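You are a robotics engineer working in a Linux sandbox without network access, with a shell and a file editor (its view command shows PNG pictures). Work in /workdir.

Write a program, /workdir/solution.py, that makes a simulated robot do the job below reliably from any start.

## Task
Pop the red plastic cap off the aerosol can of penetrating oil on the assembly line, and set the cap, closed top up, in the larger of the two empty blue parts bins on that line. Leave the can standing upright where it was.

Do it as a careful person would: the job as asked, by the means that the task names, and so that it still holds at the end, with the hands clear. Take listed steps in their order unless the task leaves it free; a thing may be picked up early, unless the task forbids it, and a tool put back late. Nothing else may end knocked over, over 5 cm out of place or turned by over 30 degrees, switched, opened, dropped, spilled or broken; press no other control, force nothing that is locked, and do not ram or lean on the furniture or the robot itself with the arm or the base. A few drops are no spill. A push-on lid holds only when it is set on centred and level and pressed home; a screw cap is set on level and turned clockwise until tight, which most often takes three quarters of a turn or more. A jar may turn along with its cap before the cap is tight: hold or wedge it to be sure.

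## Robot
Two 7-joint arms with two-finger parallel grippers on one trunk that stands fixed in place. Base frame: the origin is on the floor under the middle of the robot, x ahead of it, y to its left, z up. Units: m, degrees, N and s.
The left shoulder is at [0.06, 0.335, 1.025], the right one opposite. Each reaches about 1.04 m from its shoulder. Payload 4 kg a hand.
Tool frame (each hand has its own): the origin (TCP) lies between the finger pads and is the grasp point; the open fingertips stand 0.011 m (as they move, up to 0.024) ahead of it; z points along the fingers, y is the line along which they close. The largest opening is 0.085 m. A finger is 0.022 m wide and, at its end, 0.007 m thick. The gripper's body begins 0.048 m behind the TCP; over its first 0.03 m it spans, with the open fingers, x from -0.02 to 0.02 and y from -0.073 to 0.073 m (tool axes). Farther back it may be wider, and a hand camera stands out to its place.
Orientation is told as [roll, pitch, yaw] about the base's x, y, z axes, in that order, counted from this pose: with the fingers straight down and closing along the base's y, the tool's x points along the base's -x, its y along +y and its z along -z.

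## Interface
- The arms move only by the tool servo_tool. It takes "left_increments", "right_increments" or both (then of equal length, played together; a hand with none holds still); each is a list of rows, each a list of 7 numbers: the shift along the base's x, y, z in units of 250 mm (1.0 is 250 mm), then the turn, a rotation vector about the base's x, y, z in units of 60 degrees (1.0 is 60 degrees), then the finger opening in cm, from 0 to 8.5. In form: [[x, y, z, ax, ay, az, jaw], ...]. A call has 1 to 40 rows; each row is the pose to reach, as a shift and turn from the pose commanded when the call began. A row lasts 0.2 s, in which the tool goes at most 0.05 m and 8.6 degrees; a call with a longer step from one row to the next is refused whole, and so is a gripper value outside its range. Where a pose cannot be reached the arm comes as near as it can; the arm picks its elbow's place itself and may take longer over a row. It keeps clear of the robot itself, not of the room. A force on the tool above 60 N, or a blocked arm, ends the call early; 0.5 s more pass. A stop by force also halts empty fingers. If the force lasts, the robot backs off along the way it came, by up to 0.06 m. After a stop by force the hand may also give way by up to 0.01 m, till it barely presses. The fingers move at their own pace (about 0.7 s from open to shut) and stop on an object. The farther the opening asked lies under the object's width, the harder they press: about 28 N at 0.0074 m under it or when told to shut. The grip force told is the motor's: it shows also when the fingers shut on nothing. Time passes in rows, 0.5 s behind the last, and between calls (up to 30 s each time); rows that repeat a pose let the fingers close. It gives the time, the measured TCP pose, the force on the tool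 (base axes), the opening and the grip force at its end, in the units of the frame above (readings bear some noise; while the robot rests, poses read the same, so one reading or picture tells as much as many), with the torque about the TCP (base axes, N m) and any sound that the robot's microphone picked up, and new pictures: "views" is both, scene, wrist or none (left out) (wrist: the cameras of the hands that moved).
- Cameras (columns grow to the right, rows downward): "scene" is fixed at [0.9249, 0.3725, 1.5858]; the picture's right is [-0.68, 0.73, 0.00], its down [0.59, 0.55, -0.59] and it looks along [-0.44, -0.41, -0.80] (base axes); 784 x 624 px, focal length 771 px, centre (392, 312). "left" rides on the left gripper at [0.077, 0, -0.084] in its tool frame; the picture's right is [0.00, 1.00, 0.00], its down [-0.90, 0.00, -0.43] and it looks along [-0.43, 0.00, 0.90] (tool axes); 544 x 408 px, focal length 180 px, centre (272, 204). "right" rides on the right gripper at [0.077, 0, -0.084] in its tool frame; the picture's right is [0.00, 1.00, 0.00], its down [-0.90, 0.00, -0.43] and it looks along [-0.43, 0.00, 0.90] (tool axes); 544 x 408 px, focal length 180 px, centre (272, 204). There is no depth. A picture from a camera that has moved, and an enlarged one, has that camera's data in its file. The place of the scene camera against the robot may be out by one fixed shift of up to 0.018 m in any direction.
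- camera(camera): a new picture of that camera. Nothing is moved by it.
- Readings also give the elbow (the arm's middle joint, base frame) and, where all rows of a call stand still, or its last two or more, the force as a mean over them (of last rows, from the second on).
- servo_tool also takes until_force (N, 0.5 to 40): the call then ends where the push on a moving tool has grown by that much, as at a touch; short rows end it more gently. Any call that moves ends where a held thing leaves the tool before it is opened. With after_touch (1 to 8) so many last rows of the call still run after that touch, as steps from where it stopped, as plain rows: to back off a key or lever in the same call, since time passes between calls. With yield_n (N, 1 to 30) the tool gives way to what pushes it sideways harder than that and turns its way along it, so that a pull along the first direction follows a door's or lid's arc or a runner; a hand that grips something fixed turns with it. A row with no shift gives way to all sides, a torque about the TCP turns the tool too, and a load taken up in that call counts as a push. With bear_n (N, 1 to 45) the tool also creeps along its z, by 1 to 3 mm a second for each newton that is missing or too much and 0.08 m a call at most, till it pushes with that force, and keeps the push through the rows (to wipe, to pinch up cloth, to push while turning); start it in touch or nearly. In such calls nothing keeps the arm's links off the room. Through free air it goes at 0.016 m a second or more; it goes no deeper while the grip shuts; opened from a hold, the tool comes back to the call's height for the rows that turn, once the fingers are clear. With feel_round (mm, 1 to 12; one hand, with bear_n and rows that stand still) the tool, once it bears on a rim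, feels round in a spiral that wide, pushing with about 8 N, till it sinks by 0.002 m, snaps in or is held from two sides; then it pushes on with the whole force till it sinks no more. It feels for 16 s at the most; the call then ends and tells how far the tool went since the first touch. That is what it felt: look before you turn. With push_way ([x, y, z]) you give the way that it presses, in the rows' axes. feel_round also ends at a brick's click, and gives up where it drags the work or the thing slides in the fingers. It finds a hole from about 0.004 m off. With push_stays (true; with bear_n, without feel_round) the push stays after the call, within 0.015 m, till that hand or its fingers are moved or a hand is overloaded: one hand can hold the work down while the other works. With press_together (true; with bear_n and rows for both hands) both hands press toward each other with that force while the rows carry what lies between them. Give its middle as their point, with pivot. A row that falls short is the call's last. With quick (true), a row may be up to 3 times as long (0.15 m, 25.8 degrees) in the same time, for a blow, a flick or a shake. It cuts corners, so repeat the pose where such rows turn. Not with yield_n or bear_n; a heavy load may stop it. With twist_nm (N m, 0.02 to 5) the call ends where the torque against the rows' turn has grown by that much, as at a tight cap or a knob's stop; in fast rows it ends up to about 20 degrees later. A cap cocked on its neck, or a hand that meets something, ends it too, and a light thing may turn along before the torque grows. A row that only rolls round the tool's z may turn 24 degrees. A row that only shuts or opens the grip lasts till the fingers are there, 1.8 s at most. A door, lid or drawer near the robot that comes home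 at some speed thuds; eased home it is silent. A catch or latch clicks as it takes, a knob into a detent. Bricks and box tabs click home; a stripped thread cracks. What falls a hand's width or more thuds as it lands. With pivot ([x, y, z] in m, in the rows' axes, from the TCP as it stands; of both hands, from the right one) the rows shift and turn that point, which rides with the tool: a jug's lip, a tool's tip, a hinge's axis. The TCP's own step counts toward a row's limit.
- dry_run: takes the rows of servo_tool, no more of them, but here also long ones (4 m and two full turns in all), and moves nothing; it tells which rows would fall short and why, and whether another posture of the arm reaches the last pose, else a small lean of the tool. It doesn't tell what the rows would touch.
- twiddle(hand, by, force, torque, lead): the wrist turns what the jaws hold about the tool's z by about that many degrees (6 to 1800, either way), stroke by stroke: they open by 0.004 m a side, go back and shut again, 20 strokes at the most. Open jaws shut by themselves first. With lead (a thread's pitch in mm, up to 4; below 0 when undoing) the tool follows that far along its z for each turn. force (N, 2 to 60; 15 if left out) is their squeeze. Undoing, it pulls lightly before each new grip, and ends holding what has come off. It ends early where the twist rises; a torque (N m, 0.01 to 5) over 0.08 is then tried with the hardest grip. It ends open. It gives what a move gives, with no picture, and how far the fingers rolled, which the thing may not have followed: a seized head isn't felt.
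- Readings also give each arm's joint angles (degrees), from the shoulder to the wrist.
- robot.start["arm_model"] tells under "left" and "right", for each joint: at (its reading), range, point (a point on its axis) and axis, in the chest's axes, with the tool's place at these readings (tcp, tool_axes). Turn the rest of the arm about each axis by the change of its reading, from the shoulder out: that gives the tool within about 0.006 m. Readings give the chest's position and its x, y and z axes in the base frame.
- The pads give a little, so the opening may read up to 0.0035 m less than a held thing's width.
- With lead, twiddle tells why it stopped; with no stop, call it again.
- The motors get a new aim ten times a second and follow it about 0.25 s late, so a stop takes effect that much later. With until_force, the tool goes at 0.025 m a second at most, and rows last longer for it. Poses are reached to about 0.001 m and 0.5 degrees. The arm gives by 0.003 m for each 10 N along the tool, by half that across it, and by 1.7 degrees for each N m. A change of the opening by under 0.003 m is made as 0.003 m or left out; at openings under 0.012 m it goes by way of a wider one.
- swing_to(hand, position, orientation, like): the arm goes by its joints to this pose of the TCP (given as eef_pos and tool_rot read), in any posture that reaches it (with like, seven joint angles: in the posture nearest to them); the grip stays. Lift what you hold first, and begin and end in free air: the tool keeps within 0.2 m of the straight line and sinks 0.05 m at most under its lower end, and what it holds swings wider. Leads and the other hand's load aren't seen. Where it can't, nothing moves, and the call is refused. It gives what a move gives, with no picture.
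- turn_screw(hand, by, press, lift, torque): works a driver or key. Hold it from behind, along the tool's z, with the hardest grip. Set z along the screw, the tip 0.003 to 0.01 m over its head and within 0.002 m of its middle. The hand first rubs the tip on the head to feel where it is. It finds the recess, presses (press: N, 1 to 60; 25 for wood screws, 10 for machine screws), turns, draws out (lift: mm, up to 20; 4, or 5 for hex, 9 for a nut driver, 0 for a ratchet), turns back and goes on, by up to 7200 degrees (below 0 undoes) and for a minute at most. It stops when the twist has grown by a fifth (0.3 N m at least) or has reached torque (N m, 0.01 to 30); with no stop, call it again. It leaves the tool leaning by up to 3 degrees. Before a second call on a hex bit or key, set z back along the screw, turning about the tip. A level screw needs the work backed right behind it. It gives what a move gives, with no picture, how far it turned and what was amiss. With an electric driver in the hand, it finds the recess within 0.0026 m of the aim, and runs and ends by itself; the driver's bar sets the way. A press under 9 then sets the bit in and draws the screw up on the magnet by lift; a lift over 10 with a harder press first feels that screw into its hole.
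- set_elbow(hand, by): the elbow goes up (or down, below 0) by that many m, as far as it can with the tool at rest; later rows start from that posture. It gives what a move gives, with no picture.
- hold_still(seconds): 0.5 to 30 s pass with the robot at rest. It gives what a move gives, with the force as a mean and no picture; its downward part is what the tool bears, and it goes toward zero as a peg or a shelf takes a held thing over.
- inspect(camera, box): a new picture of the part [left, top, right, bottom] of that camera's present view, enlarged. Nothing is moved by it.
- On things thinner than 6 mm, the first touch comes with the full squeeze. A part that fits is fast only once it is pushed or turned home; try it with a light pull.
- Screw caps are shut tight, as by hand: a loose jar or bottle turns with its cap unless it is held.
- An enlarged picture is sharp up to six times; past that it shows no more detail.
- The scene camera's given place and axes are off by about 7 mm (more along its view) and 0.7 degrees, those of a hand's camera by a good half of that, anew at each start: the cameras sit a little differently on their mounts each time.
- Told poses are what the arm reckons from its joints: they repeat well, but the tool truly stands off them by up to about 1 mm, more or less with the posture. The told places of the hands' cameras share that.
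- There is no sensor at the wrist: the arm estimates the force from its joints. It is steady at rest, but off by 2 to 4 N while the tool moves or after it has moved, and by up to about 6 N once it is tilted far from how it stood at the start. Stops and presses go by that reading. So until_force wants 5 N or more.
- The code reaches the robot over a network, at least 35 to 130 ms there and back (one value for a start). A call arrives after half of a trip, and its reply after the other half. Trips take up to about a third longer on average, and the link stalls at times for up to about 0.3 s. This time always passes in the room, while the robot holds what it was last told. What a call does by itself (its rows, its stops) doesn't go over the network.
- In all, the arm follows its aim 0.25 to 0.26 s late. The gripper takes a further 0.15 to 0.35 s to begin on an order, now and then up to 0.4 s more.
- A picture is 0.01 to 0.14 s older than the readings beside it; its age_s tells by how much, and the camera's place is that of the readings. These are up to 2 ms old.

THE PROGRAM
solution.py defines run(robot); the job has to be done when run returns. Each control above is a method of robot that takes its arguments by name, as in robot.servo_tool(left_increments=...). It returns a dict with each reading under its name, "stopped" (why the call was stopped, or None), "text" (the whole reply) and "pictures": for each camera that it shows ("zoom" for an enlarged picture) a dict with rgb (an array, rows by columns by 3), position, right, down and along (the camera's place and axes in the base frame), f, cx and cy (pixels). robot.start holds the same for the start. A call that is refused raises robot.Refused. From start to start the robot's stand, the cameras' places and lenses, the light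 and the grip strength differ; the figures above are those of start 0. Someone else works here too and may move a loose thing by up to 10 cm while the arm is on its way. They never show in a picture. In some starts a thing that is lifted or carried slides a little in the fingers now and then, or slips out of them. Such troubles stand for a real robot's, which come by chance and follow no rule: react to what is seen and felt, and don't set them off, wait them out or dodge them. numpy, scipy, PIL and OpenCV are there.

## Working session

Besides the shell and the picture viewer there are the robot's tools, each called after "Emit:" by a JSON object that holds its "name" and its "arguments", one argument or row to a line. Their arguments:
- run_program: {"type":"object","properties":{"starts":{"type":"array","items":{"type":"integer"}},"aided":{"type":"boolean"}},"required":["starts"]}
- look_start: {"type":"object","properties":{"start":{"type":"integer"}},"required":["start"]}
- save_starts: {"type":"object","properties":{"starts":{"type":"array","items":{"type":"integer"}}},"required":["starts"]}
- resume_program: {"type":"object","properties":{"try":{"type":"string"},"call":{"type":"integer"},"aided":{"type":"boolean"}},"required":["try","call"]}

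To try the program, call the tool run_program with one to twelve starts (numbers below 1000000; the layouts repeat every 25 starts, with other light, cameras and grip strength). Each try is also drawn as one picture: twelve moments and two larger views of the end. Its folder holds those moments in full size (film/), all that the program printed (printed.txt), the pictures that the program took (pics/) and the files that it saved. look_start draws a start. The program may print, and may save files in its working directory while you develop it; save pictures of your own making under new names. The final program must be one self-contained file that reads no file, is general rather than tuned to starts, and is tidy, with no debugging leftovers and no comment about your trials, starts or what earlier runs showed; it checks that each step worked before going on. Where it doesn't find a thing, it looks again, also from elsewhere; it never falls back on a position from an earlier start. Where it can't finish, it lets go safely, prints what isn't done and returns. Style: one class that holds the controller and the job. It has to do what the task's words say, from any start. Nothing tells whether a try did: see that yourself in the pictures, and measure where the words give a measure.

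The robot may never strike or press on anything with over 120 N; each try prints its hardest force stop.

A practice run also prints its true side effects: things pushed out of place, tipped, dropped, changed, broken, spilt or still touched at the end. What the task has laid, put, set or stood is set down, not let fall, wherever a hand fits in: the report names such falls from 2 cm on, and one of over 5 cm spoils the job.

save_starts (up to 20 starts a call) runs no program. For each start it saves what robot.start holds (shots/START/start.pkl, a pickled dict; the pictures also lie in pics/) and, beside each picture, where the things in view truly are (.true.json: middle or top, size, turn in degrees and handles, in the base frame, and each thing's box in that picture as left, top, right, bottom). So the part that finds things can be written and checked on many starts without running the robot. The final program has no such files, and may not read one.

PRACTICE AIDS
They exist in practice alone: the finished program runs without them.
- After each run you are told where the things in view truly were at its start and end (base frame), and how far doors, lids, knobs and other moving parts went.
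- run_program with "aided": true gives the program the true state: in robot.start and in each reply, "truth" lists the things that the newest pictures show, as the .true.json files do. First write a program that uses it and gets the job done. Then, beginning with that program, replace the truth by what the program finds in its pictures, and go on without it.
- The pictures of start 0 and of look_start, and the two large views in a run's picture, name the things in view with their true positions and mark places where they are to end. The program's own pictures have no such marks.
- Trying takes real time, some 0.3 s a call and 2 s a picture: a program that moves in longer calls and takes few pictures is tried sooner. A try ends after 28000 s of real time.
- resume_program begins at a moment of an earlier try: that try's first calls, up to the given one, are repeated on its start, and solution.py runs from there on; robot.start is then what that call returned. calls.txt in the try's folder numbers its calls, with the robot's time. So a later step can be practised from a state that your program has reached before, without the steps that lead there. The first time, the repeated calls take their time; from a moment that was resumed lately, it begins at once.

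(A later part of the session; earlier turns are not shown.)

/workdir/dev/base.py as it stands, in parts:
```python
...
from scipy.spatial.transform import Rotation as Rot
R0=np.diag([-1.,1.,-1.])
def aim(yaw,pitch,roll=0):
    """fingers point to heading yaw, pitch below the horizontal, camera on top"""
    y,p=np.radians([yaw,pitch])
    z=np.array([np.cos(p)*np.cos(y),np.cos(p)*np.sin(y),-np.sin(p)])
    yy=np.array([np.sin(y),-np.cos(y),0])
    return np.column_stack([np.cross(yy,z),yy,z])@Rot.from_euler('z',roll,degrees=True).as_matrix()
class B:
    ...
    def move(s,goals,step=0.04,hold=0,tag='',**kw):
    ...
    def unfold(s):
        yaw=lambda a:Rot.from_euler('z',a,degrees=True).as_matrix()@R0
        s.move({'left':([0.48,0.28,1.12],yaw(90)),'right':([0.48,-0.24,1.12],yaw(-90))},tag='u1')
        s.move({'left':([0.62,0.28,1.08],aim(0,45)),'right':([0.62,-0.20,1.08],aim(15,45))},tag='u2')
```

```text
truly, at the end (base frame, m): penetrating oil can middle [0.839, 0.091, 0.861], turned 0.0 degrees; lid middle [0.84, 0.088, 0.943], turned 0.0 degrees; parts bin middle [0.965, -0.145, 0.81], turned 0.0 degrees; pump body middle [1.104, 0.071, 0.907], turned -93.0 degrees; parts bin middle [0.9, 0.409, 0.817], turned 0.0 degrees; pump body middle [1.118, 0.321, 0.907], turned -93.0 degrees; pump casing middle [1.14, -0.18, 0.92], turned -90.0 degrees
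truly, parts that move: assembly line stop button slides from 0 (shut) to 10 (open) mm: 0 at the start, 0 to 0 on the way, 0 at the end; marking machine head slides from -7 (shut) to 22 (open) mm: 0 at the start, 0 to 0 on the way, 0 at the end
.46] w0.0853 g0.0 q[3.1, 81.4, -45.7, 69.2, 13.8, -28.3, 38.2]
        penetrating oil can [0.84, 0.09, 0.861] 0 0.0 [0.066, 0.066, 0.162]
        lid [0.84, 0.09, 0.933] 0 0.0 [0.066, 0.066, 0.046]
[grip] t=14.2 stop=None []
     L [0.7467, 0.117, 1.048] [-0.4, 44.2, 163.9] F[-1.6, -0.2, -0.5] T[0.0, -0.04, 0.1] w0.0853 g0.1 q[19.3, 30.2, 2.4, 82.0, 0.8, 23.7, -2.4]
     R [0.84, 0.0897, 0.83] [0.0, 74.7, -142.1] F[1.7, -0.1, 1.3] T[-0.19, -0.08, 0.38] w0.0655 g40.2 q[2.9, 81.4, -45.8, 69.1, 14.0, -28.1, 38.1]
        penetrating oil can [0.84, 0.091, 0.861] 0 0.0 [0.066, 0.066, 0.162]
        lid [0.84, 0.091, 0.933] 0 0.0 [0.066, 0.066, 0.046]
[in] t=16.9 stop=None []
     L [0.8392, 0.0896, 0.9469] [-0.1, 43.9, 163.8] F[-1.8, -0.1, -0.1] T[0.03, -0.03, -0.09] w0.0853 g0.1 q[18.0, 48.6, 1.2, 66.4, 0.1, 21.1, -1.4]
     R [0.8399, 0.0897, 0.83] [0.0, 74.7, -142.0] F[1.3, -1.0, 1.3] T[-0.14, 0.11, 0.41] w0.0655 g40.3 q[2.9, 81.4, -45.8, 69.1, 14.0, -28.1, 38.1]
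        penetrating oil can [0.84, 0.091, 0.861] 0 0.0 [0.066, 0.066, 0.162]
        lid [0.84, 0.091, 0.933] 0 0.0 [0.066, 0.066, 0.046]
[grip] t=19.3 stop=None []
     L [0.8396, 0.0908, 0.9474] [-0.2, 43.9, 163.9] F[-1.9, 2.4, 1.1] T[0.12, -0.03, -0.11] w0.0655 g40.6 q[18.2, 48.6, 1.6, 66.3, 0.1, 21.3, -1.7]
     R [0.8402, 0.089, 0.8299] [-0.5, 74.8, -142.6] F[1.9, -2.6, 1.5] T[-0.09, 0.17, 0.39] w0.0655 g40.2 q[2.8, 81.5, -46.0, 69.1, 14.2, -28.2, 38.0]
        penetrating oil can [0.84, 0.09, 0.861] 0 0.0 [0.066, 0.066, 0.162]
        lid [0.84, 0.09, 0.933] 0 0.0 [0.066, 0.066, 0.046]
>> pull 0.002 dz 0.0000 FL [ 0.6  0.9 -1.4] FR [ 0.3 -1.3  0. ] TL [0.14, -0.08, -0.11] TR [-0.05, 0.14, 0.43] [-0.3, 43.8, 163.9] [0.84, 0.09, 0.933] 0 [0.84, 0.09, 0.861] 0 None None
>> pull 0.004 dz 0.0000 FL [ 0.9  0.9 -3. ] FR [-0.2 -1.5  0. ] TL [0.14, -0.1, -0.11] TR [-0.04, 0.17, 0.38] [-0.3, 43.8, 163.9] [0.84, 0.09, 0.933] 0 [0.84, 0.09, 0.861] 0 None None
>> pull 0.006 dz 0.0019 FL [ 1.6  0.8 -6.8] FR [-0.6 -1.   1.2] TL [0.19, -0.06, -0.16] TR [-0.09, 0.0, 0.25] [-0.4, 43.8, 163.8] [0.84, 0.09, 0.935] 0 [0.84, 0.09, 0.862] 0 None None
>> pull 0.008 dz 0.0024 FL [ 2.1  1.7 -8.3] FR [-0.6 -0.6  2.8] TL [0.02, -0.15, -0.2] TR [-0.06, 0.11, 0.36] [-0.5, 43.7, 163.8] [0.84, 0.09, 0.935] 0 [0.84, 0.09, 0.863] 0 None None
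>> pull 0.010 dz 0.0099 FL [ 0.7 -1.3 -1.5] FR [-0.   1.1  2. ] TL [-0.07, -0.01, -0.16] TR [-0.24, 0.35, 0.46] [0.0, 43.9, 164.0] [0.84, 0.088, 0.943] 0 [0.839, 0.091, 0.861] 0 pop None

start 31: the program ran to its end; ended at 26 s after 11 calls; force stops 0; side effects: store lubricant can is still touched; store lubricant can/cap is still touched; picture: runs/008_start31/film.png
truly, at the start (base frame, m): penetrating oil can middle [0.84, 0.09, 0.861], turned 0.0 degrees
truly, at the end (base frame, m): penetrating oil can middle [0.839, 0.091, 0.861], turned 0.0 degrees; lid middle [0.839, 0.091, 0.94], turned 0.0 degrees; parts bin middle [0.965, -0.145, 0.81], turned 0.0 degrees; pump body middle [1.104, 0.071, 0.907], turned -93.0 degrees; parts bin middle [0.9, 0.409, 0.817], turned 0.0 degrees; pump casing middle [1.14, -0.18, 0.92], turned -90.0 degrees
truly, parts that move: assembly line stop button slides from 0 (shut) to 10 (open) mm: 0 at the start, 0 to 0 on the way, 0 at the end; marking machine head slides from -7 (shut) to 22 (open) mm: 0 at the start, 0 to 0 on the way, 0 at the end
03, -0.08] w0.0851 g0.0 q[169.7, -36.1, 135.8, 82.5, 52.4, 32.7, -37.8]
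     R [0.8397, 0.0907, 0.8289] [1.2, 75.0, -140.9] F[-1.0, -2.1, -3.1] T[0.21, -0.22, 0.39] w0.0851 g0.0 q[1.5, 83.5, -50.5, 69.0, 12.2, -27.9, 45.0]
        penetrating oil can [0.84, 0.09, 0.861] 0 0.0 [0.066, 0.066, 0.162]
        lid [0.84, 0.09, 0.933] 0 0.0 [0.066, 0.066, 0.046]
[grip] t=14.6 stop=None []
     L [0.7472, 0.1167, 1.0482] [-0.4, 43.9, 163.6] F[0.1, -0.4, -0.7] T[0.22, 0.03, -0.08] w0.0851 g0.2 q[169.7, -36.1, 135.7, 82.4, 52.4, 32.7, -37.8]
     R [0.8398, 0.09, 0.8294] [1.1, 75.0, -141.0] F[-1.2, -2.3, -2.7] T[0.12, -0.28, 0.33] w0.0656 g42.8 q[1.4, 83.5, -50.5, 69.1, 12.2, -27.9, 44.9]
        penetrating oil can [0.84, 0.091, 0.861] 0 0.0 [0.066, 0.066, 0.162]
        lid [0.84, 0.091, 0.933] 0 0.0 [0.066, 0.066, 0.046]
[in] t=17.4 stop=None []
     L [0.8401, 0.0901, 0.9467] [0.0, 44.1, 163.8] F[0.0, 0.0, -1.5] T[-0.22, -0.06, 0.14] w0.0851 g0.1 q[175.3, -55.4, 135.2, 67.6, 67.5, 32.9, -42.3]
     R [0.8398, 0.09, 0.8294] [1.1, 75.0, -141.0] F[-1.6, -2.4, -3.3] T[0.14, -0.33, 0.36] w0.0656 g42.8 q[1.4, 83.5, -50.5, 69.1, 12.2, -27.9, 44.9]
        penetrating oil can [0.84, 0.091, 0.861] 0 0.0 [0.066, 0.066, 0.162]
        lid [0.84, 0.091, 0.933] 0 0.0 [0.066, 0.066, 0.046]
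[grip] t=19.9 stop=None []
     L [0.8399, 0.0908, 0.9475] [-0.2, 44.2, 163.8] F[0.3, 1.1, -1.3] T[-0.2, 0.03, 0.18] w0.0656 g42.8 q[175.4, -55.3, 135.4, 67.7, 67.6, 32.8, -42.5]
     R [0.8399, 0.0897, 0.8294] [0.9, 75.0, -141.2] F[-1.3, -2.9, -3.1] T[0.36, -0.35, 0.37] w0.0656 g42.6 q[1.4, 83.5, -50.5, 69.1, 12.3, -27.9, 44.9]
        penetrating oil can [0.84, 0.09, 0.861] 0 0.0 [0.066, 0.066, 0.162]
        lid [0.84, 0.09, 0.933] 0 0.0 [0.066, 0.066, 0.046]
>> pull 0.002 dz 0.0004 FL [-0.3  0.5 -3.2] FR [ 0.1 -0.5  0.3] TL [-0.19, -0.05, 0.19] TR [0.45, -0.26, 0.25] [-0.3, 44.1, 163.7] [0.84, 0.09, 0.933] 0 [0.84, 0.09, 0.861] 0 None None
>> pull 0.004 dz 0.0015 FL [-0.1  0.8 -5.4] FR [-0.2 -0.8  1.8] TL [-0.13, -0.06, 0.2] TR [0.52, -0.38, 0.16] [-0.4, 44.1, 163.6] [0.84, 0.09, 0.934] 0 [0.84, 0.09, 0.862] 0 None None
>> pull 0.006 dz 0.0036 FL [-0.9  0.5 -7.5] FR [ 0.2 -1.   3.2] TL [-0.11, -0.09, 0.18] TR [0.46, -0.36, 0.27] [-0.4, 44.2, 163.6] [0.841, 0.09, 0.937] 0 [0.841, 0.09, 0.864] 0 None None
>> pull 0.008 dz 0.0071 FL [-0.6 -0.7 -3.8] FR [-0.  -1.   2.5] TL [0.08, -0.01, 0.19] TR [0.2, -0.02, 0.33] [-0.2, 44.2, 163.8] [0.839, 0.091, 0.94] 0 [0.839, 0.091, 0.861] 0 pop None
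```

```bash
cd /workdir; head -3 runs/008_start31/printed.txt | cut -c1-200; python3 - <<'E'
s=open('dev/base.py').read()
s=s.replace("R0=np.diag","import builtins\ndef print(*a): \n    with open('log.txt','a') as f: builtins.print(*a,file=f)\nR0=np.diag",1)
open('dev/base.py','w').write(s)
E
cat > dev/exp1.py <<'E'
def run(robot):
    b=B(robot);b.jaw={'left':0,'right':0}
    r=robot.hold_still(seconds=0.5);b.last.update(r)
    z0=b.last['left_eef_pos'][2]
    F0=np.array(r['left_force']);G0=np.array(r['right_force']);T0=np.array(r['left_wrist_torque']);U0=np.array(r['right_wrist_torque'])
    def log(tag,r):
        b.last.update(r)
        lid=[t for t in r['truth'] if t['name']=='lid'][0];c=[t for t in r['truth'] if 'can' in t['name']][0]
        print('>>',tag,'dz %.4f'%(r['left_eef_pos'][2]-z0),'FL',np.round(r['left_force']-F0,1),'FR',np.round(r['right_force']-G0,1),'TL',np.round(r['left_wrist_torque']-T0,2),'TR',np.round(r['right_wrist_torque']-U0,2),lid['centre'],lid['tilt'],c['centre'],c['tilt'],r.get('heard'),r['stopped'])
        return r['stopped'] or 'pop' in r['text']
    log('pull',robot.servo_tool(left_increments=[[0,0,0.008/0.25,0,0,0,0]]*4))
    def row(az,deg,arm):
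        ax=np.array([np.cos(np.radians(az)),np.sin(np.radians(az)),0])
        w=ax*deg; d=Rot.from_rotvec(w,degrees=True).apply([0,0,arm])-[0,0,arm]
        return [*(d/0.25),*(w/60),0]
    for k in range(N):
        if log('step %d'%(k+1),robot.servo_tool(**STEP(row))): break
E
cat dev/base.py dev/exp1.py > solution.py; cat >> solution.py <<'E'
N=14
STEP=lambda row:dict(left_increments=[row(11,1,0.037)]*4,right_increments=[row(11,-1,-0.08)]*4)
E
```

```text
[u1] t=3.0 stop=None []
     L [0.4803, 0.2798, 1.1206] [0.2, 0.2, 89.8] F[0.1, -0.1, -2.7] T[-0.08, 0.1, 0.0] w0.0851 g0.0 q[140.9, -25.7, 109.8, 76.6, 23.9, 93.9, 62.7]
     R [0.4801, -0.2403, 1.1197] [0.1, -0.1, -90.1] F[0.0, 1.4, 1.7] T[-0.29, 0.05, 0.02] w0.0851 g0.2 q[21.5, 15.7, 13.4, 74.7, -3.5, 89.9, 81.4]
```

Emit:
{"name": "resume_program", "arguments": {
  "try": "008_start7",
  "call": 7,
  "aided": true
}}

```text
start 7: the program ran to its end; ended at 43 s after 16 calls; force stops 0; side effects: store lubricant can is still touched; store lubricant can/cap is still touched; picture: runs/009_start7/film.png
truly, at the start (base frame, m): penetrating oil can middle [0.94, 0.09, 0.861], turned 0.0 degrees
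truly, at the end (base frame, m): penetrating oil can middle [0.942, 0.078, 0.866], turned 2.0 degrees; lid middle [0.936, 0.087, 0.945], turned -2.0 degrees; parts bin middle [1.065, -0.145, 0.81], turned 0.0 degrees; pump body middle [1.204, 0.071, 0.907], turned -93.0 degrees; parts bin middle [1.0, 0.409, 0.817], turned 0.0 degrees; pump body middle [1.218, 0.321, 0.907], turned -93.0 degrees; pump casing middle [1.24, -0.18, 0.92], turned -90.0 degrees
truly, parts that move: marking machine head slides from -7 (shut) to 22 (open) mm: 0 at the start, 0 to 0 on the way, 0 at the end; assembly line stop button slides from 0 (shut) to 10 (open) mm: 0 at the start, 0 to 0 on the way, 0 at the end
```

```bash
cd /workdir; cat $(ls -d runs/* | tail -1)/log.txt
```

```text
>> pull dz 0.0002 FL [ 1.   0.1 -5.9] FR [-0.7 -1.2  3.4] TL [-0.11 -0.44 -0.08] TR [-0.2   0.32  0.21] [0.94, 0.091, 0.933] 0 [0.94, 0.091, 0.861] 0 None None
>> step 1 dz 0.0005 FL [-2.   0.2 -5.5] FR [0.5 0.4 0.2] TL [-0.71 -0.34  0.02] TR [ 0.49 -0.06 -0.16] [0.94, 0.09, 0.933] 0 [0.941, 0.09, 0.861] 0 None None
>> step 2 dz 0.0004 FL [-0.6 -1.6 -5.1] FR [1.7 0.2 2.7] TL [-0.98  0.16 -0.3 ] TR [ 0.61 -0.05  0.54] [0.94, 0.089, 0.933] 1 [0.941, 0.088, 0.861] 1 None None
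>> step 3 dz 0.0007 FL [-1.4 -1.5 -5.9] FR [0.8 1.3 1.3] TL [-1.23  0.01  0.1 ] TR [ 0.83 -0.14 -0.11] [0.94, 0.087, 0.933] 1 [0.941, 0.087, 0.861] 1 None None
>> step 4 dz 0.0011 FL [-2.7 -2.8 -5.5] FR [3.  1.5 1.5] TL [-1.28  0.21  0.07] TR [ 1.03 -0.12  0.14] [0.939, 0.086, 0.934] 2 [0.941, 0.086, 0.862] 2 None None
>> step 5 dz 0.0014 FL [-4.7 -3.2 -5. ] FR [4.  3.1 2.3] TL [-1.44  0.14  0.02] TR [0.75 0.19 0.04] [0.939, 0.085, 0.934] 3 [0.942, 0.084, 0.862] 3 None None
>> step 6 dz 0.0018 FL [-5.6 -2.1 -4.5] FR [5.5 3.8 2.7] TL [-1.73  0.33 -0.11] TR [0.87 0.3  0.02] [0.939, 0.083, 0.934] 3 [0.943, 0.082, 0.862] 3 None None
>> step 7 dz 0.0022 FL [-6.3 -3.  -4.2] FR [6.9 4.8 3.3] TL [-1.68  0.5  -0.07] TR [ 0.9   0.5  -0.12] [0.938, 0.081, 0.935] 4 [0.943, 0.081, 0.863] 4 None None
>> step 8 dz 0.0024 FL [-7.9 -4.  -3.7] FR [8.5 3.2 2.4] TL [-1.68  0.49 -0.1 ] TR [1.15 0.53 0.2 ] [0.937, 0.08, 0.935] 5 [0.943, 0.079, 0.863] 5 None None
>> step 9 dz 0.0027 FL [-9.6 -4.5 -4.5] FR [10.1  4.9  2.7] TL [-1.81  0.52 -0.14] TR [1.06 0.7  0.14] [0.937, 0.079, 0.935] 6 [0.944, 0.078, 0.864] 6 None None
>> step 10 dz 0.0033 FL [-11.5  -4.8  -4.1] FR [11.2  6.1  1.4] TL [-1.78  0.45 -0.14] TR [1.15 0.75 0.07] [0.936, 0.078, 0.936] 7 [0.944, 0.076, 0.864] 7 None None
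>> step 11 dz 0.0047 FL [-9.9 -3.7 -4.7] FR [10.4  4.4  3. ] TL [-1.57  0.35 -0.26] TR [0.94 0.65 0.25] [0.935, 0.079, 0.936] 8 [0.944, 0.076, 0.864] 8 None None
>> step 12 dz 0.0055 FL [-8.  -2.1 -4.3] FR [8.  3.6 3.4] TL [-1.68  0.35 -0.46] TR [0.95 0.62 0.28] [0.935, 0.079, 0.936] 8 [0.944, 0.075, 0.865] 8 None None
>> step 13 dz 0.0065 FL [-9.8 -3.6 -3.5] FR [9.3 3.6 2.8] TL [-1.51  0.43 -0.47] TR [0.95 0.57 0.43] [0.934, 0.08, 0.936] 9 [0.944, 0.074, 0.865] 9 None None
>> step 14 dz 0.0160 FL [-0.2 -2.   2.2] FR [1.7 2.9 6.3] TL [ 0.02 -0.13  0.  ] TR [0.05 0.02 0.22] [0.936, 0.087, 0.945] 9 [0.942, 0.078, 0.866] 11 pop None
```

```bash
cd /workdir; python3 - <<'E'
s=open('dev/exp1.py').read()
s=s[:s.index("    for k in range(N):")]+"    EXP(robot,b,log,row)\n"
open('dev/exp1.py','w').write(s)
E
cat dev/base.py dev/exp1.py > solution.py; cat >> solution.py <<'E'
def EXP(robot,b,log,row):
    for k in range(3):
        if log('hold',robot.hold_still(seconds=12)): return
    for a in (5,5,5,-10,-10,-10,10,5):
        if log('twist %d'%a,robot.servo_tool(left_increments=[[0,0,0,0,0,a*t/60,0] for t in (.5,1,1,1)])): return
    for a in (4,-8,8,-8,8,-8,8,-8,4):
        if log('rock %d'%a,robot.servo_tool(left_increments=[row(-16,a*t,0.037) for t in (.5,1,1,1)])): return
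    for a in (4,4,-8,-4,-4,8):
        if log('pitch %d'%a,robot.servo_tool(left_increments=[row(74,a*t,0.037) for t in (.5,1,1,1)])): return
E
```

```text
(no output)
```

Emit:
{"name": "resume_program", "arguments": {
  "try": "008_start7",
  "call": 7,
  "aided": true
}}

```text
start 7: the program ran to its end; ended at 74 s after 15 calls; force stops 0; side effects: store lubricant can is still touched; store lubricant can/cap is still touched; picture: runs/010_start7/film.png
truly, at the start (base frame, m): penetrating oil can middle [0.94, 0.09, 0.861], turned 0.0 degrees
truly, at the end (base frame, m): penetrating oil can middle [0.94, 0.09, 0.861], turned -4.0 degrees; lid middle [0.94, 0.093, 0.939], turned 0.0 degrees; parts bin middle [1.065, -0.145, 0.81], turned 0.0 degrees; pump body middle [1.204, 0.071, 0.907], turned -93.0 degrees; parts bin middle [1.0, 0.409, 0.817], turned 0.0 degrees; pump body middle [1.218, 0.321, 0.907], turned -93.0 degrees; pump casing middle [1.24, -0.18, 0.92], turned -90.0 degrees
```

```bash
cd /workdir; cat $(ls -d runs/* | tail -1)/log.txt
```

```text
>> pull dz 0.0002 FL [ 1.   0.1 -5.9] FR [-0.7 -1.2  3.4] TL [-0.11 -0.44 -0.08] TR [-0.2   0.32  0.21] [0.94, 0.091, 0.933] 0 [0.94, 0.091, 0.861] 0 None None
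>> hold dz 0.0001 FL [ 0.4  0.5 -4.1] FR [-0.3 -0.7  2.8] TL [-0.13 -0.05 -0.13] TR [-0.09 -0.04  0.1 ] [0.94, 0.09, 0.933] 0 [0.94, 0.091, 0.861] 0 None None
>> hold dz 0.0000 FL [ 1.2  0.8 -4.3] FR [ 0.2 -1.9  2.5] TL [-0.05 -0.01 -0.17] TR [-0.1  -0.08  0.42] [0.94, 0.091, 0.933] 0 [0.94, 0.091, 0.861] 0 None None
>> hold dz 0.0000 FL [ 0.6  0.9 -5.5] FR [ 0.9 -2.3  2.3] TL [-0.09 -0.11 -0.11] TR [-0.05 -0.1   0.52] [0.94, 0.091, 0.933] 0 [0.94, 0.091, 0.861] 0 None None
>> twist 5 dz 0.0001 FL [-1.   0.4 -5.5] FR [-0.7 -1.6  2. ] TL [-0.26 -0.01 -0.14] TR [ 0.07 -0.28  0.34] [0.94, 0.091, 0.933] 0 [0.94, 0.091, 0.861] 0 None None
>> twist 5 dz 0.0000 FL [ 0.8 -0.1 -4.4] FR [ 0.3 -0.9  0.4] TL [-0.34  0.13 -0.22] TR [ 0.28 -0.57  0.44] [0.94, 0.09, 0.933] 0 [0.94, 0.091, 0.861] 0 None None
>> twist 5 dz -0.0001 FL [-0.1 -0.6 -5.1] FR [-0.1 -0.7  3.1] TL [ 0.04 -0.29 -0.02] TR [-0.1  -0.18  0.28] [0.94, 0.09, 0.933] 0 [0.94, 0.091, 0.861] 0 None None
>> twist -10 dz 0.0001 FL [ 0.4 -0.3 -5.2] FR [0.2 1.  2.6] TL [-0.18  0.01  0.09] TR [-0.11 -0.4  -0.05] [0.94, 0.09, 0.933] 0 [0.94, 0.09, 0.861] 0 None None
>> twist -10 dz 0.0002 FL [-0.2 -0.7 -6.3] FR [1.3 0.6 1.9] TL [0.   0.1  0.03] TR [ 0.16 -0.37  0.04] [0.939, 0.091, 0.933] 1 [0.94, 0.09, 0.861] 0 None None
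>> twist -10 dz 0.0002 FL [-0.3 -0.5 -3.8] FR [ 0.5 -0.4  3. ] TL [-0.06 -0.07 -0.13] TR [-0.03 -0.14  0.13] [0.94, 0.09, 0.933] 0 [0.94, 0.09, 0.861] 0 None None
>> twist 10 dz 0.0003 FL [-2.  -1.1 -4. ] FR [1.1 0.2 4.5] TL [-0.11 -0.03 -0.39] TR [0.   0.15 0.43] [0.94, 0.09, 0.933] 0 [0.939, 0.09, 0.861] 0 None None
>> twist 5 dz 0.0002 FL [-0.7 -0.5 -5.3] FR [ 0.9 -0.4  4.7] TL [-0.18 -0.02 -0.31] TR [-0.02  0.08  0.42] [0.94, 0.09, 0.933] 0 [0.939, 0.09, 0.861] 0 None None
>> rock 4 dz 0.0010 FL [-3.1 -0.7 -4.5] FR [2.3 0.3 2.5] TL [-1.    0.35 -0.21] TR [ 0.82 -0.11  0.51] [0.939, 0.087, 0.934] 2 [0.939, 0.089, 0.862] 2 None None
>> rock -8 dz 0.0065 FL [ 0.7  0.  -1.1] FR [0.8 0.2 2. ] TL [ 0.07 -0.16  0.02] TR [-0.08 -0.27  0.26] [0.941, 0.092, 0.939] 4 [0.94, 0.09, 0.861] 0 pop None
```

```bash
cd /workdir; cat > dev/mk.sh <<'F'
cd /workdir; cat dev/base.py dev/exp1.py > solution.py; cat >> solution.py <<E
def EXP(robot,b,log,row):
    for k in range(10):
        if log('az $1 %d'%(k+1),robot.servo_tool(left_increments=[row($1,t,0.037) for t in (1,1,1)])): return
E
F
bash dev/mk.sh 164
```

```text
(no output)
```

Emit:
{"name": "resume_program", "arguments": {
  "try": "008_start7",
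  "call": 7,
  "aided": true
}}

```text
start 7: the program ran to its end; ended at 24 s after 3 calls; force stops 0; side effects: store lubricant can is still touched; store lubricant can/cap is still touched; picture: runs/011_start7/film.png
truly, at the start (base frame, m): penetrating oil can middle [0.94, 0.09, 0.861], turned 0.0 degrees
truly, at the end (base frame, m): penetrating oil can middle [0.94, 0.09, 0.861], turned 0.0 degrees; lid middle [0.941, 0.09, 0.947], turned 0.0 degrees; parts bin middle [1.065, -0.145, 0.81], turned 0.0 degrees; pump body middle [1.204, 0.071, 0.907], turned -93.0 degrees; parts bin middle [1.0, 0.409, 0.817], turned 0.0 degrees; pump body middle [1.218, 0.321, 0.907], turned -93.0 degrees; pump casing middle [1.24, -0.18, 0.92], turned -90.0 degrees
```

```bash
cd /workdir; cat $(ls -d runs/* | tail -1)/log.txt; bash dev/mk.sh 74
```

```text
>> pull dz 0.0002 FL [ 1.   0.1 -5.9] FR [-0.7 -1.2  3.4] TL [-0.11 -0.44 -0.08] TR [-0.2   0.32  0.21] [0.94, 0.091, 0.933] 0 [0.94, 0.091, 0.861] 0 None None
>> az 164 1 dz 0.0194 FL [-0.2 -0.4  0.6] FR [-1.8 -1.4  1.9] TL [ 0.11 -0.13  0.02] TR [-0.05 -0.36 -0.04] [0.941, 0.089, 0.952] 1 [0.94, 0.09, 0.861] 0 pop None
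```

Emit:
{"name": "resume_program", "arguments": {
  "try": "008_start7",
  "call": 7,
  "aided": true
}}

```text
start 7: the program ran to its end; ended at 39 s after 12 calls; force stops 0; side effects: store lubricant can is still touched; store lubricant can/cap is still touched; picture: runs/012_start7/film.png
truly, at the start (base frame, m): penetrating oil can middle [0.94, 0.09, 0.861], turned 0.0 degrees
truly, at the end (base frame, m): penetrating oil can middle [0.936, 0.094, 0.861], turned 1.0 degrees; lid middle [0.936, 0.094, 0.933], turned 1.0 degrees; parts bin middle [1.065, -0.145, 0.81], turned 0.0 degrees; pump body middle [1.204, 0.071, 0.907], turned -93.0 degrees; parts bin middle [1.0, 0.409, 0.817], turned 0.0 degrees; pump body middle [1.218, 0.321, 0.907], turned -93.0 degrees; pump casing middle [1.24, -0.18, 0.92], turned -90.0 degrees
```

```bash
cd /workdir; cat $(ls -d runs/* | tail -1)/log.txt; bash dev/mk.sh 254
```

```text
>> pull dz 0.0002 FL [ 1.   0.1 -5.9] FR [-0.7 -1.2  3.4] TL [-0.11 -0.44 -0.08] TR [-0.2   0.32  0.21] [0.94, 0.091, 0.933] 0 [0.94, 0.091, 0.861] 0 None None
>> az 74 1 dz 0.0002 FL [ 1.9 -0.2 -5.8] FR [-1.3  0.5  4.2] TL [ 0.02 -0.21 -0.02] TR [-0.37 -0.09 -0.05] [0.941, 0.09, 0.933] 0 [0.94, 0.091, 0.861] 0 None None
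>> az 74 2 dz 0.0002 FL [ 0.1 -0.1 -5.8] FR [-0.2 -0.2  3.1] TL [-0.18 -0.45 -0.12] TR [-0.21  0.02  0.01] [0.942, 0.09, 0.933] 1 [0.941, 0.09, 0.861] 0 None None
>> az 74 3 dz 0.0002 FL [-1.6  0.  -4.5] FR [ 2.  -0.1  3.8] TL [ 0.08 -0.29 -0.07] TR [-0.21 -0.07  0.21] [0.942, 0.09, 0.933] 1 [0.941, 0.09, 0.861] 1 None None
>> az 74 4 dz 0.0005 FL [-1.3  0.1 -4.1] FR [ 0.4 -0.8  3. ] TL [ 0.01 -0.41 -0.18] TR [-0.18  0.12  0.13] [0.942, 0.09, 0.933] 1 [0.941, 0.09, 0.861] 1 None None
>> az 74 5 dz 0.0003 FL [-1.3  1.1 -3.7] FR [ 1.4 -1.7  3.5] TL [ 0.09 -0.53  0.1 ] TR [0.04 0.08 0.11] [0.941, 0.09, 0.933] 1 [0.94, 0.09, 0.861] 0 None None
>> az 74 6 dz 0.0003 FL [-1.1  1.6 -3.8] FR [ 1.7 -1.6  3.5] TL [ 0.03 -0.22  0.  ] TR [ 0.06 -0.04  0.1 ] [0.941, 0.09, 0.933] 0 [0.94, 0.09, 0.861] 0 None None
>> az 74 7 dz 0.0002 FL [ 2.3 -0.3 -5.8] FR [-0.3 -1.5  4.2] TL [-0.02 -0.4   0.03] TR [-0.13 -0.02  0.11] [0.94, 0.091, 0.933] 0 [0.94, 0.091, 0.861] 0 None None
>> az 74 8 dz 0.0001 FL [ 1.5  1.5 -2.4] FR [-0.3 -2.4  4.1] TL [ 0.17 -0.32 -0.05] TR [-0.05 -0.27  0.29] [0.939, 0.092, 0.933] 0 [0.939, 0.092, 0.861] 0 None None
>> az 74 9 dz 0.0000 FL [ 5.8  1.9 -4.4] FR [-4.7 -3.   5.4] TL [ 0.03 -0.48 -0.09] TR [-0.14 -0.25  0.15] [0.937, 0.092, 0.933] 0 [0.938, 0.092, 0.861] 0 None None
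>> az 74 10 dz 0.0000 FL [ 6.7  1.1 -5.5] FR [-5.  -2.2  5.9] TL [ 0.09 -0.53 -0.04] TR [-0.1  -0.29  0.2 ] [0.936, 0.093, 0.933] 0 [0.936, 0.094, 0.861] 0 None None
```

Emit:
{"name": "resume_program", "arguments": {
  "try": "008_start7",
  "call": 7,
  "aided": true
}}

```text
start 7: the program ran to its end; ended at 34 s after 12 calls; force stops 0; side effects: store lubricant can is still touched; store lubricant can/cap is still touched; picture: runs/013_start7/film.png
truly, at the start (base frame, m): penetrating oil can middle [0.94, 0.09, 0.861], turned 0.0 degrees
truly, at the end (base frame, m): penetrating oil can middle [0.938, 0.092, 0.862], turned 0.0 degrees; lid middle [0.936, 0.092, 0.934], turned -1.0 degrees; parts bin middle [1.065, -0.145, 0.81], turned 0.0 degrees; pump body middle [1.204, 0.071, 0.907], turned -93.0 degrees; parts bin middle [1.0, 0.409, 0.817], turned 0.0 degrees; pump body middle [1.218, 0.321, 0.907], turned -93.0 degrees; pump casing middle [1.24, -0.18, 0.92], turned -90.0 degrees
```

```bash
cd /workdir; cat $(ls -d runs/* | tail -1)/log.txt
```

```text
>> pull dz 0.0002 FL [ 1.   0.1 -5.9] FR [-0.7 -1.2  3.4] TL [-0.11 -0.44 -0.08] TR [-0.2   0.32  0.21] [0.94, 0.091, 0.933] 0 [0.94, 0.091, 0.861] 0 None None
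>> az 254 1 dz 0.0002 FL [ 0.2 -0.6 -4. ] FR [0.  1.  3.6] TL [ 0.19  0.15 -0.03] TR [-0.46 -0.31  0.01] [0.939, 0.091, 0.933] 0 [0.94, 0.091, 0.861] 0 None None
>> az 254 2 dz 0.0002 FL [ 2.5 -0.9 -4.8] FR [-0.3  1.2  3. ] TL [ 0.04  0.43 -0.05] TR [-0.33 -0.74  0.06] [0.939, 0.091, 0.933] 1 [0.939, 0.091, 0.861] 1 None None
>> az 254 3 dz 0.0005 FL [ 3.1 -1.1 -5.5] FR [-1.3 -0.2  2.4] TL [-0.09  0.13 -0.04] TR [-0.22 -0.55  0.22] [0.938, 0.091, 0.933] 1 [0.939, 0.091, 0.861] 1 None None
>> az 254 4 dz 0.0007 FL [ 1.6 -0.7 -4.9] FR [-1.9  0.7  3. ] TL [ 0.11  0.12 -0.08] TR [-0.3  -0.47  0.09] [0.938, 0.091, 0.933] 1 [0.939, 0.091, 0.861] 1 None None
>> az 254 5 dz 0.0007 FL [ 3.3 -1.1 -4.3] FR [-2.4  0.8  3.2] TL [0.12 0.47 0.06] TR [-0.31 -0.86  0.03] [0.938, 0.091, 0.933] 1 [0.939, 0.091, 0.861] 1 None None
>> az 254 6 dz 0.0006 FL [ 3.2 -1.3 -5.5] FR [-2.8  0.5  3.8] TL [0.13 0.28 0.06] TR [-0.43 -0.69 -0.03] [0.937, 0.091, 0.934] 1 [0.939, 0.091, 0.861] 1 None None
>> az 254 7 dz 0.0006 FL [ 3.2 -1.4 -7. ] FR [-2.5  0.2  3.3] TL [0.03 0.32 0.06] TR [-0.32 -0.86  0.05] [0.937, 0.091, 0.934] 2 [0.939, 0.091, 0.862] 1 None None
>> az 254 8 dz 0.0006 FL [ 2.5 -2.7 -6.8] FR [-2.5  0.7  3.8] TL [0.16 0.21 0.27] TR [-0.4  -0.67 -0.02] [0.937, 0.091, 0.934] 2 [0.939, 0.091, 0.862] 1 None None
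>> az 254 9 dz 0.0004 FL [ 2.2 -2.7 -7.3] FR [-3.8  0.2  4.4] TL [0.14 0.08 0.22] TR [-0.4  -0.68  0.01] [0.936, 0.092, 0.934] 2 [0.938, 0.092, 0.862] 2 None None
>> az 254 10 dz 0.0007 FL [ 3.3 -1.9 -7.1] FR [-3.3  0.9  4.4] TL [0.06 0.28 0.08] TR [-0.46 -0.65  0.02] [0.936, 0.092, 0.934] 2 [0.938, 0.092, 0.862] 2 None None
```

```bash
cd /workdir; cat dev/base.py > solution.py; cat > dev/exp2.py <<'E'
def run(robot):
    b=B(robot)
    print('q0',robot.start['left_joint angles'],robot.start['right_joint angles'])
    b.unfold()
    get=lambda:np.array([t for t in b.last['truth'] if 'can' in t['name']][0]['centre'])
    can=get()
    RR=aim(38,15);pr=np.array([can[0],can[1],0.83])
    RL=aim(-16,46);pl=np.array([can[0],can[1],0.947])
    b.move({'right':(pr-0.12*RR[:,2],RR),'left':(pl-0.14*RL[:,2],RL)},tag='pre')
    if np.linalg.norm(get()-can)>0.003: print('>> MOVED',can,get());return
    b.move({'right':(pr,RR)},step=0.015,hold=1,tag='in')
    b.jaw['right']=0
    b.move({'right':(None,None)},hold=5,tag='grip')
    if np.linalg.norm(get()-can)>0.003: print('>> MOVED',can,get());return
    b.move({'left':(pl,RL)},step=0.015,hold=1,tag='in')
    b.jaw['left']=0
    r=b.move({'left':(None,None)},hold=5,tag='grip')
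    z0=b.last['left_eef_pos'][2]
    print('>> grip',r['left_grip_force'],r['left_joint angles'])
    F0=np.array(r['left_force']);G0=np.array(r['right_force']);T0=np.array(r['left_wrist_torque']);U0=np.array(r['right_wrist_torque'])
    def log(tag,r):
        b.last.update(r)
        lid=[t for t in r['truth'] if t['name']=='lid'][0];c=[t for t in r['truth'] if 'can' in t['name']][0]
        print('>>',tag,'dz %.4f'%(r['left_eef_pos'][2]-z0),'FL',np.round(r['left_force']-F0,1),'FR',np.round(r['right_force']-G0,1),'TL',np.round(r['left_wrist_torque']-T0,2),lid['tilt'],c['tilt'],r.get('heard'),r['stopped'])
        return r['stopped'] or 'pop' in r['text']
    def row(az,deg,arm):
        ax=np.array([np.cos(np.radians(az)),np.sin(np.radians(az)),0])
        w=ax*deg; d=Rot.from_rotvec(w,degrees=True).apply([0,0,arm])-[0,0,arm]
        return [*(d/0.25),*(w/60),0]
    if log('pull',robot.servo_tool(left_increments=[[0,0,t*0.008/0.25,0,0,0,0] for t in (.25,.5,.75,1,1,1)])): return
    EXP(robot,b,log,row)
E
cat dev/exp2.py >> solution.py; cat >> solution.py <<'E'
def EXP(robot,b,log,row):
    for k in range(12):
        if log('az164 %d'%(k+1),robot.servo_tool(left_increments=[row(164,t,0.037) for t in (.5,1,1)])): return
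E
```

```text
(no output)
```

Emit:
{"name": "run_program", "arguments": {
  "starts": [1,4,7,10,12,14,16,18],
  "aided": true
}}

```text
start 1: the program ran to its end; ended at 24 s after 10 calls; force stops 0; side effects: store lubricant can is still touched; store lubricant can/cap is still touched; picture: runs/014_start1/film.png
truly, at the start (base frame, m): penetrating oil can middle [0.94, 0.09, 0.861], turned 0.0 degrees
truly, at the end (base frame, m): penetrating oil can middle [0.941, 0.089, 0.861], turned 0.0 degrees; lid middle [0.941, 0.09, 0.938], turned 0.0 degrees; parts bin middle [1.065, -0.145, 0.81], turned 0.0 degrees; pump body middle [1.204, 0.071, 0.907], turned -93.0 degrees; parts bin middle [1.0, 0.409, 0.817], turned 0.0 degrees; pump body middle [1.218, 0.321, 0.907], turned -93.0 degrees; pump casing middle [1.24, -0.18, 0.92], turned -90.0 degrees
truly, parts that move: marking machine head slides from -7 (shut) to 22 (open) mm: 0 at the start, 0 to 0 on the way, 0 at the end; assembly line stop button slides from 0 (shut) to 10 (open) mm: 0 at the start, 0 to 0 on the way, 0 at the end

start 4: the program ran to its end; ended at 25 s after 9 calls; force stops 0; side effects: store lubricant can is still touched; store lubricant can/cap is still touched; picture: runs/014_start4/film.png
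truly, at the start (base frame, m): penetrating oil can middle [0.94, 0.09, 0.861], turned 0.0 degrees
truly, at the end (base frame, m): penetrating oil can middle [0.94, 0.09, 0.861], turned 0.0 degrees; lid middle [0.941, 0.09, 0.939], turned 0.0 degrees; parts bin middle [1.065, -0.145, 0.81], turned 0.0 degrees; pump body middle [1.204, 0.071, 0.907], turned -93.0 degrees; parts bin middle [1.0, 0.409, 0.817], turned 0.0 degrees; pump body middle [1.218, 0.321, 0.907], turned -93.0 degrees; pump casing middle [1.24, -0.18, 0.92], turned -90.0 degrees
truly, parts that move: marking machine head slides from -7 (shut) to 22 (open) mm: 0 at the start, 0 to 0 on the way, 0 at the end; assembly line stop button slides from 0 (shut) to 10 (open) mm: 0 at the start, 0 to 0 on the way, 0 at the end

start 7: the program ran to its end; ended at 26 s after 10 calls; force stops 0; side effects: store lubricant can is still touched; store lubricant can/cap is still touched; picture: runs/014_start7/film.png
truly, at the start (base frame, m): penetrating oil can middle [0.94, 0.09, 0.861], turned 0.0 degrees
truly, at the end (base frame, m): penetrating oil can middle [0.942, 0.088, 0.861], turned -1.0 degrees; lid middle [0.943, 0.091, 0.941], turned -1.0 degrees; parts bin middle [1.065, -0.145, 0.81], turned 0.0 degrees; pump body middle [1.204, 0.071, 0.907], turned -93.0 degrees; parts bin middle [1.0, 0.409, 0.817], turned 0.0 degrees; pump body middle [1.218, 0.321, 0.907], turned -93.0 degrees; pump casing middle [1.24, -0.18, 0.92], turned -90.0 degrees
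truly, parts that move: marking machine head slides from -7 (shut) to 22 (open) mm: 0 at the start, 0 to 0 on the way, 0 at the end; assembly line stop button slides from 0 (shut) to 10 (open) mm: 0 at the start, 0 to 0 on the way, 0 at the end

start 10: the program ran to its end; ended at 23 s after 10 calls; force stops 0; side effects: store lubricant can is still touched; store lubricant can/cap is still touched; picture: runs/014_start10/film.png
truly, at the start (base frame, m): penetrating oil can middle [0.94, 0.09, 0.861], turned 0.0 degrees
truly, at the end (base frame, m): penetrating oil can middle [0.941, 0.089, 0.861], turned 0.0 degrees; lid middle [0.941, 0.091, 0.941], turned 0.0 degrees; parts bin middle [1.065, -0.145, 0.81], turned 0.0 degrees; pump body middle [1.204, 0.071, 0.907], turned -93.0 degrees; parts bin middle [1.0, 0.409, 0.817], turned 0.0 degrees; pump body middle [1.218, 0.321, 0.907], turned -93.0 degrees; pump casing middle [1.24, -0.18, 0.92], turned -90.0 degrees
truly, parts that move: marking machine head slides from -7 (shut) to 22 (open) mm: 0 at the start, 0 to 0 on the way, 0 at the end; assembly line stop button slides from 0 (shut) to 10 (open) mm: 0 at the start, 0 to 0 on the way, 0 at the end

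start 12: the program ran to its end; ended at 22 s after 9 calls; force stops 0; side effects: store lubricant can is still touched; store lubricant can/cap is still touched; picture: runs/014_start12/film.png
truly, at the start (base frame, m): penetrating oil can middle [0.94, 0.09, 0.861], turned 0.0 degrees
truly, at the end (base frame, m): penetrating oil can middle [0.94, 0.089, 0.861], turned 0.0 degrees; lid middle [0.941, 0.091, 0.94], turned 0.0 degrees; parts bin middle [1.065, -0.145, 0.81], turned 0.0 degrees; pump body middle [1.204, 0.071, 0.907], turned -93.0 degrees; parts bin middle [1.0, 0.409, 0.817], turned 0.0 degrees; pump body middle [1.218, 0.321, 0.907], turned -93.0 degrees; pump casing middle [1.24, -0.18, 0.92], turned -90.0 degrees
truly, parts that move: marking machine head slides from -7 (shut) to 22 (open) mm: 0 at the start, 0 to 0 on the way, 0 at the end; assembly line stop button slides from 0 (shut) to 10 (open) mm: 0 at the start, 0 to 0 on the way, 0 at the end

start 14: the program ran to its end; ended at 23 s after 10 calls; force stops 0; side effects: store lubricant can is still touched; store lubricant can/cap is still touched; picture: runs/014_start14/film.png
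truly, at the start (base frame, m): penetrating oil can middle [0.94, 0.09, 0.861], turned 0.0 degrees
truly, at the end (base frame, m): penetrating oil can middle [0.94, 0.09, 0.861], turned 0.0 degrees; lid middle [0.94, 0.091, 0.942], turned 0.0 degrees; parts bin middle [1.065, -0.145, 0.81], turned 0.0 degrees; pump body middle [1.204, 0.071, 0.907], turned -93.0 degrees; parts bin middle [1.0, 0.409, 0.817], turned 0.0 degrees; pump casing middle [1.24, -0.18, 0.92], turned -90.0 degrees
truly, parts that move: marking machine head slides from -7 (shut) to 22 (open) mm: 0 at the start, 0 to 0 on the way, 0 at the end; assembly line stop button slides from 0 (shut) to 10 (open) mm: 0 at the start, 0 to 0 on the way, 0 at the end

start 16: the program ran to its end; ended at 22 s after 9 calls; force stops 0; side effects: store lubricant can is still touched; store lubricant can/cap is still touched; picture: runs/014_start16/film.png
truly, at the start (base frame, m): penetrating oil can middle [0.94, 0.09, 0.861], turned 0.0 degrees
truly, at the end (base frame, m): penetrating oil can middle [0.941, 0.09, 0.861], turned 0.0 degrees; lid middle [0.941, 0.09, 0.941], turned 0.0 degrees; parts bin middle [1.065, -0.145, 0.81], turned 0.0 degrees; pump body middle [1.204, 0.071, 0.907], turned -93.0 degrees; parts bin middle [1.0, 0.409, 0.817], turned 0.0 degrees; pump body middle [1.218, 0.321, 0.907], turned -93.0 degrees; pump casing middle [1.24, -0.18, 0.92], turned -90.0 degrees
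truly, parts that move: marking machine head slides from -7 (shut) to 22 (open) mm: 0 at the start, 0 to 0 on the way, 0 at the end; assembly line stop button slides from 0 (shut) to 10 (open) mm: 0 at the start, 0 to 0 on the way, 0 at the end

start 18: the program ran to its end; ended at 26 s after 10 calls; force stops 0; side effects: store lubricant can is still touched; store lubricant can/cap is still touched; picture: runs/014_start18/film.png
truly, at the start (base frame, m): penetrating oil can middle [0.94, 0.09, 0.861], turned 0.0 degrees
truly, at the end (base frame, m): penetrating oil can middle [0.941, 0.088, 0.861], turned -1.0 degrees; lid middle [0.942, 0.091, 0.941], turned -1.0 degrees; parts bin middle [1.065, -0.145, 0.81], turned 0.0 degrees; pump body middle [1.204, 0.071, 0.907], turned -93.0 degrees; parts bin middle [1.0, 0.409, 0.817], turned 0.0 degrees; pump body middle [1.218, 0.321, 0.907], turned -93.0 degrees; pump casing middle [1.24, -0.18, 0.92], turned -90.0 degrees
truly, parts that move: marking machine head slides from -7 (shut) to 22 (open) mm: 0 at the start, 0 to 0 on the way, 0 at the end; assembly line stop button slides from 0 (shut) to 10 (open) mm: 0 at the start, 0 to 0 on the way, 0 at the end
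```

```bash
cd /workdir; n=$(ls runs | tail -1 | cut -c1-3); for d in runs/${n}_*; do echo $d; grep -E '^>>|^q0' $d/log.txt; done
```

```text
runs/014_start1
q0 [4.3, 10.1, -20.1, 76.6, 3.4, 94.1, 156.1] [-8.0, 15.2, -39.9, 87.1, 10.0, 81.2, 147.6]
>> grip 25.4 [16.1, 65.4, 5.0, 30.2, -7.2, 40.3, 4.1]
>> pull dz 0.0005 FL [-1.3  2.6 -7. ] FR [1.3 1.5 0.8] TL [-0.16 -0.06 -0.18] 0 0 None None
>> az164 1 dz 0.0003 FL [-1.8  1.8 -6.5] FR [1.2 1.5 0.7] TL [-0.04 -0.19 -0.01] 1 1 None None
>> az164 2 dz 0.0054 FL [ 0.6  0.3 -0.4] FR [0.5 1.2 1.3] TL [0.19 0.37 0.18] 2 0 pop None
runs/014_start10
q0 [-10.8, 11.6, -38.3, 84.9, 7.2, 86.0, 152.6] [8.6, 18.3, -28.2, 73.0, 8.6, 90.8, 144.6]
>> grip 26.9 [13.9, 66.1, -4.9, 28.8, 4.6, 41.3, -0.3]
>> pull dz 0.0005 FL [ 0.8 -0.6 -7.3] FR [-1.3  0.7  1.6] TL [-0.09 -0.13  0.01] 0 0 None None
>> az164 1 dz 0.0003 FL [-0.2 -0.2 -6.4] FR [-1.7  0.4  1.9] TL [ 0.12 -0.21  0.05] 1 1 None None
>> az164 2 dz 0.0074 FL [-0.3  0.4 -1.8] FR [-1.1 -0.9  0.1] TL [-0.28  0.3  -0.03] 2 0 pop None
runs/014_start12
q0 [31.5, 2.9, -0.1, 79.3, 0.0, 97.7, 148.5] [0.6, 16.7, -34.1, 80.1, 9.2, 86.1, 145.8]
>> grip 32.6 [19.1, 65.9, 18.9, 29.7, -23.7, 42.1, 9.2]
>> pull dz 0.0002 FL [ 2.5 -0.8 -5.2] FR [-2.2  0.1  1.4] TL [ 0.04 -0.09  0.08] 0 0 None None
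>> az164 1 dz 0.0071 FL [ 3.7 -1.4 -0.2] FR [-4.  -2.5  1. ] TL [0.15 0.02 0.28] 1 0 pop None
runs/014_start14
q0 [4.5, 10.8, -20.8, 81.7, 3.8, 88.3, 155.0] [5.4, 19.2, -32.1, 79.3, 10.1, 84.3, 142.9]
>> grip 23.9 [16.2, 65.8, 5.6, 29.2, -7.9, 41.1, 4.1]
>> pull dz 0.0003 FL [ 1.3 -1.3 -5.4] FR [0.8 1.7 2.7] TL [0.06 0.04 0.01] 0 0 None None
>> az164 1 dz 0.0003 FL [ 2.5 -2.6 -5.7] FR [0.5 2.6 2.7] TL [ 0.28 -0.09  0.1 ] 0 0 None None
>> az164 2 dz 0.0084 FL [-0.7 -2.6  1.1] FR [1.1 1.3 0.4] TL [0.35 0.02 0.1 ] 2 0 pop None
runs/014_start16
q0 [-7.0, 14.8, -38.6, 85.4, 9.2, 83.0, 148.1] [-2.5, 13.5, -33.5, 73.9, 7.4, 94.9, 150.3]
>> grip 42.2 [14.0, 66.0, -4.1, 29.1, 3.6, 40.9, 0.1]
>> pull dz 0.0004 FL [ 0.7 -0.4 -4.5] FR [-0.1  0.1  2.8] TL [-0.01  0.   -0.01] 0 0 None None
>> az164 1 dz 0.0083 FL [-0.3 -1.6  0.1] FR [0.6 2.3 3.6] TL [0.25 0.05 0.16] 1 0 pop None
runs/014_start18
q0 [3.9, 3.5, -10.8, 84.1, 0.6, 92.5, 165.3] [31.8, 7.0, -4.0, 76.6, 0.5, 96.3, 144.4]
>> grip 43.8 [16.4, 66.1, 7.3, 28.1, -10.0, 42.4, 4.3]
>> pull dz 0.0000 FL [ 1.5  0.  -4.4] FR [-0.6  0.9  2. ] TL [0.   0.   0.06] 0 0 None None
>> az164 1 dz 0.0002 FL [ 1.8 -0.6 -5.1] FR [-1.6  0.1  2.4] TL [ 0.21 -0.28  0.07] 1 1 None None
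>> az164 2 dz 0.0075 FL [3.  0.  1.8] FR [-1.9 -2.2  1.8] TL [0.26 0.23 0.25] 2 0 pop None
runs/014_start4
q0 [4.4, 12.0, -23.1, 73.5, 4.6, 95.4, 153.4] [37.3, 10.6, -1.3, 78.2, 0.2, 91.2, 141.4]
>> grip 24.9 [15.9, 66.1, 4.1, 28.4, -5.7, 41.8, 3.3]
>> pull dz 0.0001 FL [ 2.9 -0.2 -4.9] FR [-4.1 -2.5  0.7] TL [ 0.01 -0.01  0.13] 0 0 None None
>> az164 1 dz 0.0063 FL [ 0.1 -0.8  0.7] FR [-1.1 -2.   1.3] TL [ 0.13 -0.01  0.24] 1 0 pop None
runs/014_start7
q0 [14.6, 2.0, -16.4, 80.9, 0.5, 97.3, 149.0] [38.5, 10.8, 0.0, 75.4, 0.0, 93.8, 141.5]
>> grip 43.4 [16.1, 65.8, 6.3, 29.1, -9.7, 41.3, 5.1]
>> pull dz 0.0002 FL [ 0.  -0.1 -5.4] FR [0.3 0.9 1.8] TL [-0.02 -0.22  0.07] 0 0 None None
>> az164 1 dz 0.0004 FL [-0.9  1.4 -5.1] FR [0.2 1.5 0. ] TL [ 0.   -0.46 -0.1 ] 1 1 None None
>> az164 2 dz 0.0082 FL [ 0.4  3.5 -0.5] FR [ 0.2 -2.7 -0.5] TL [ 0.02 -0.13 -0.14] 2 0 pop None
```

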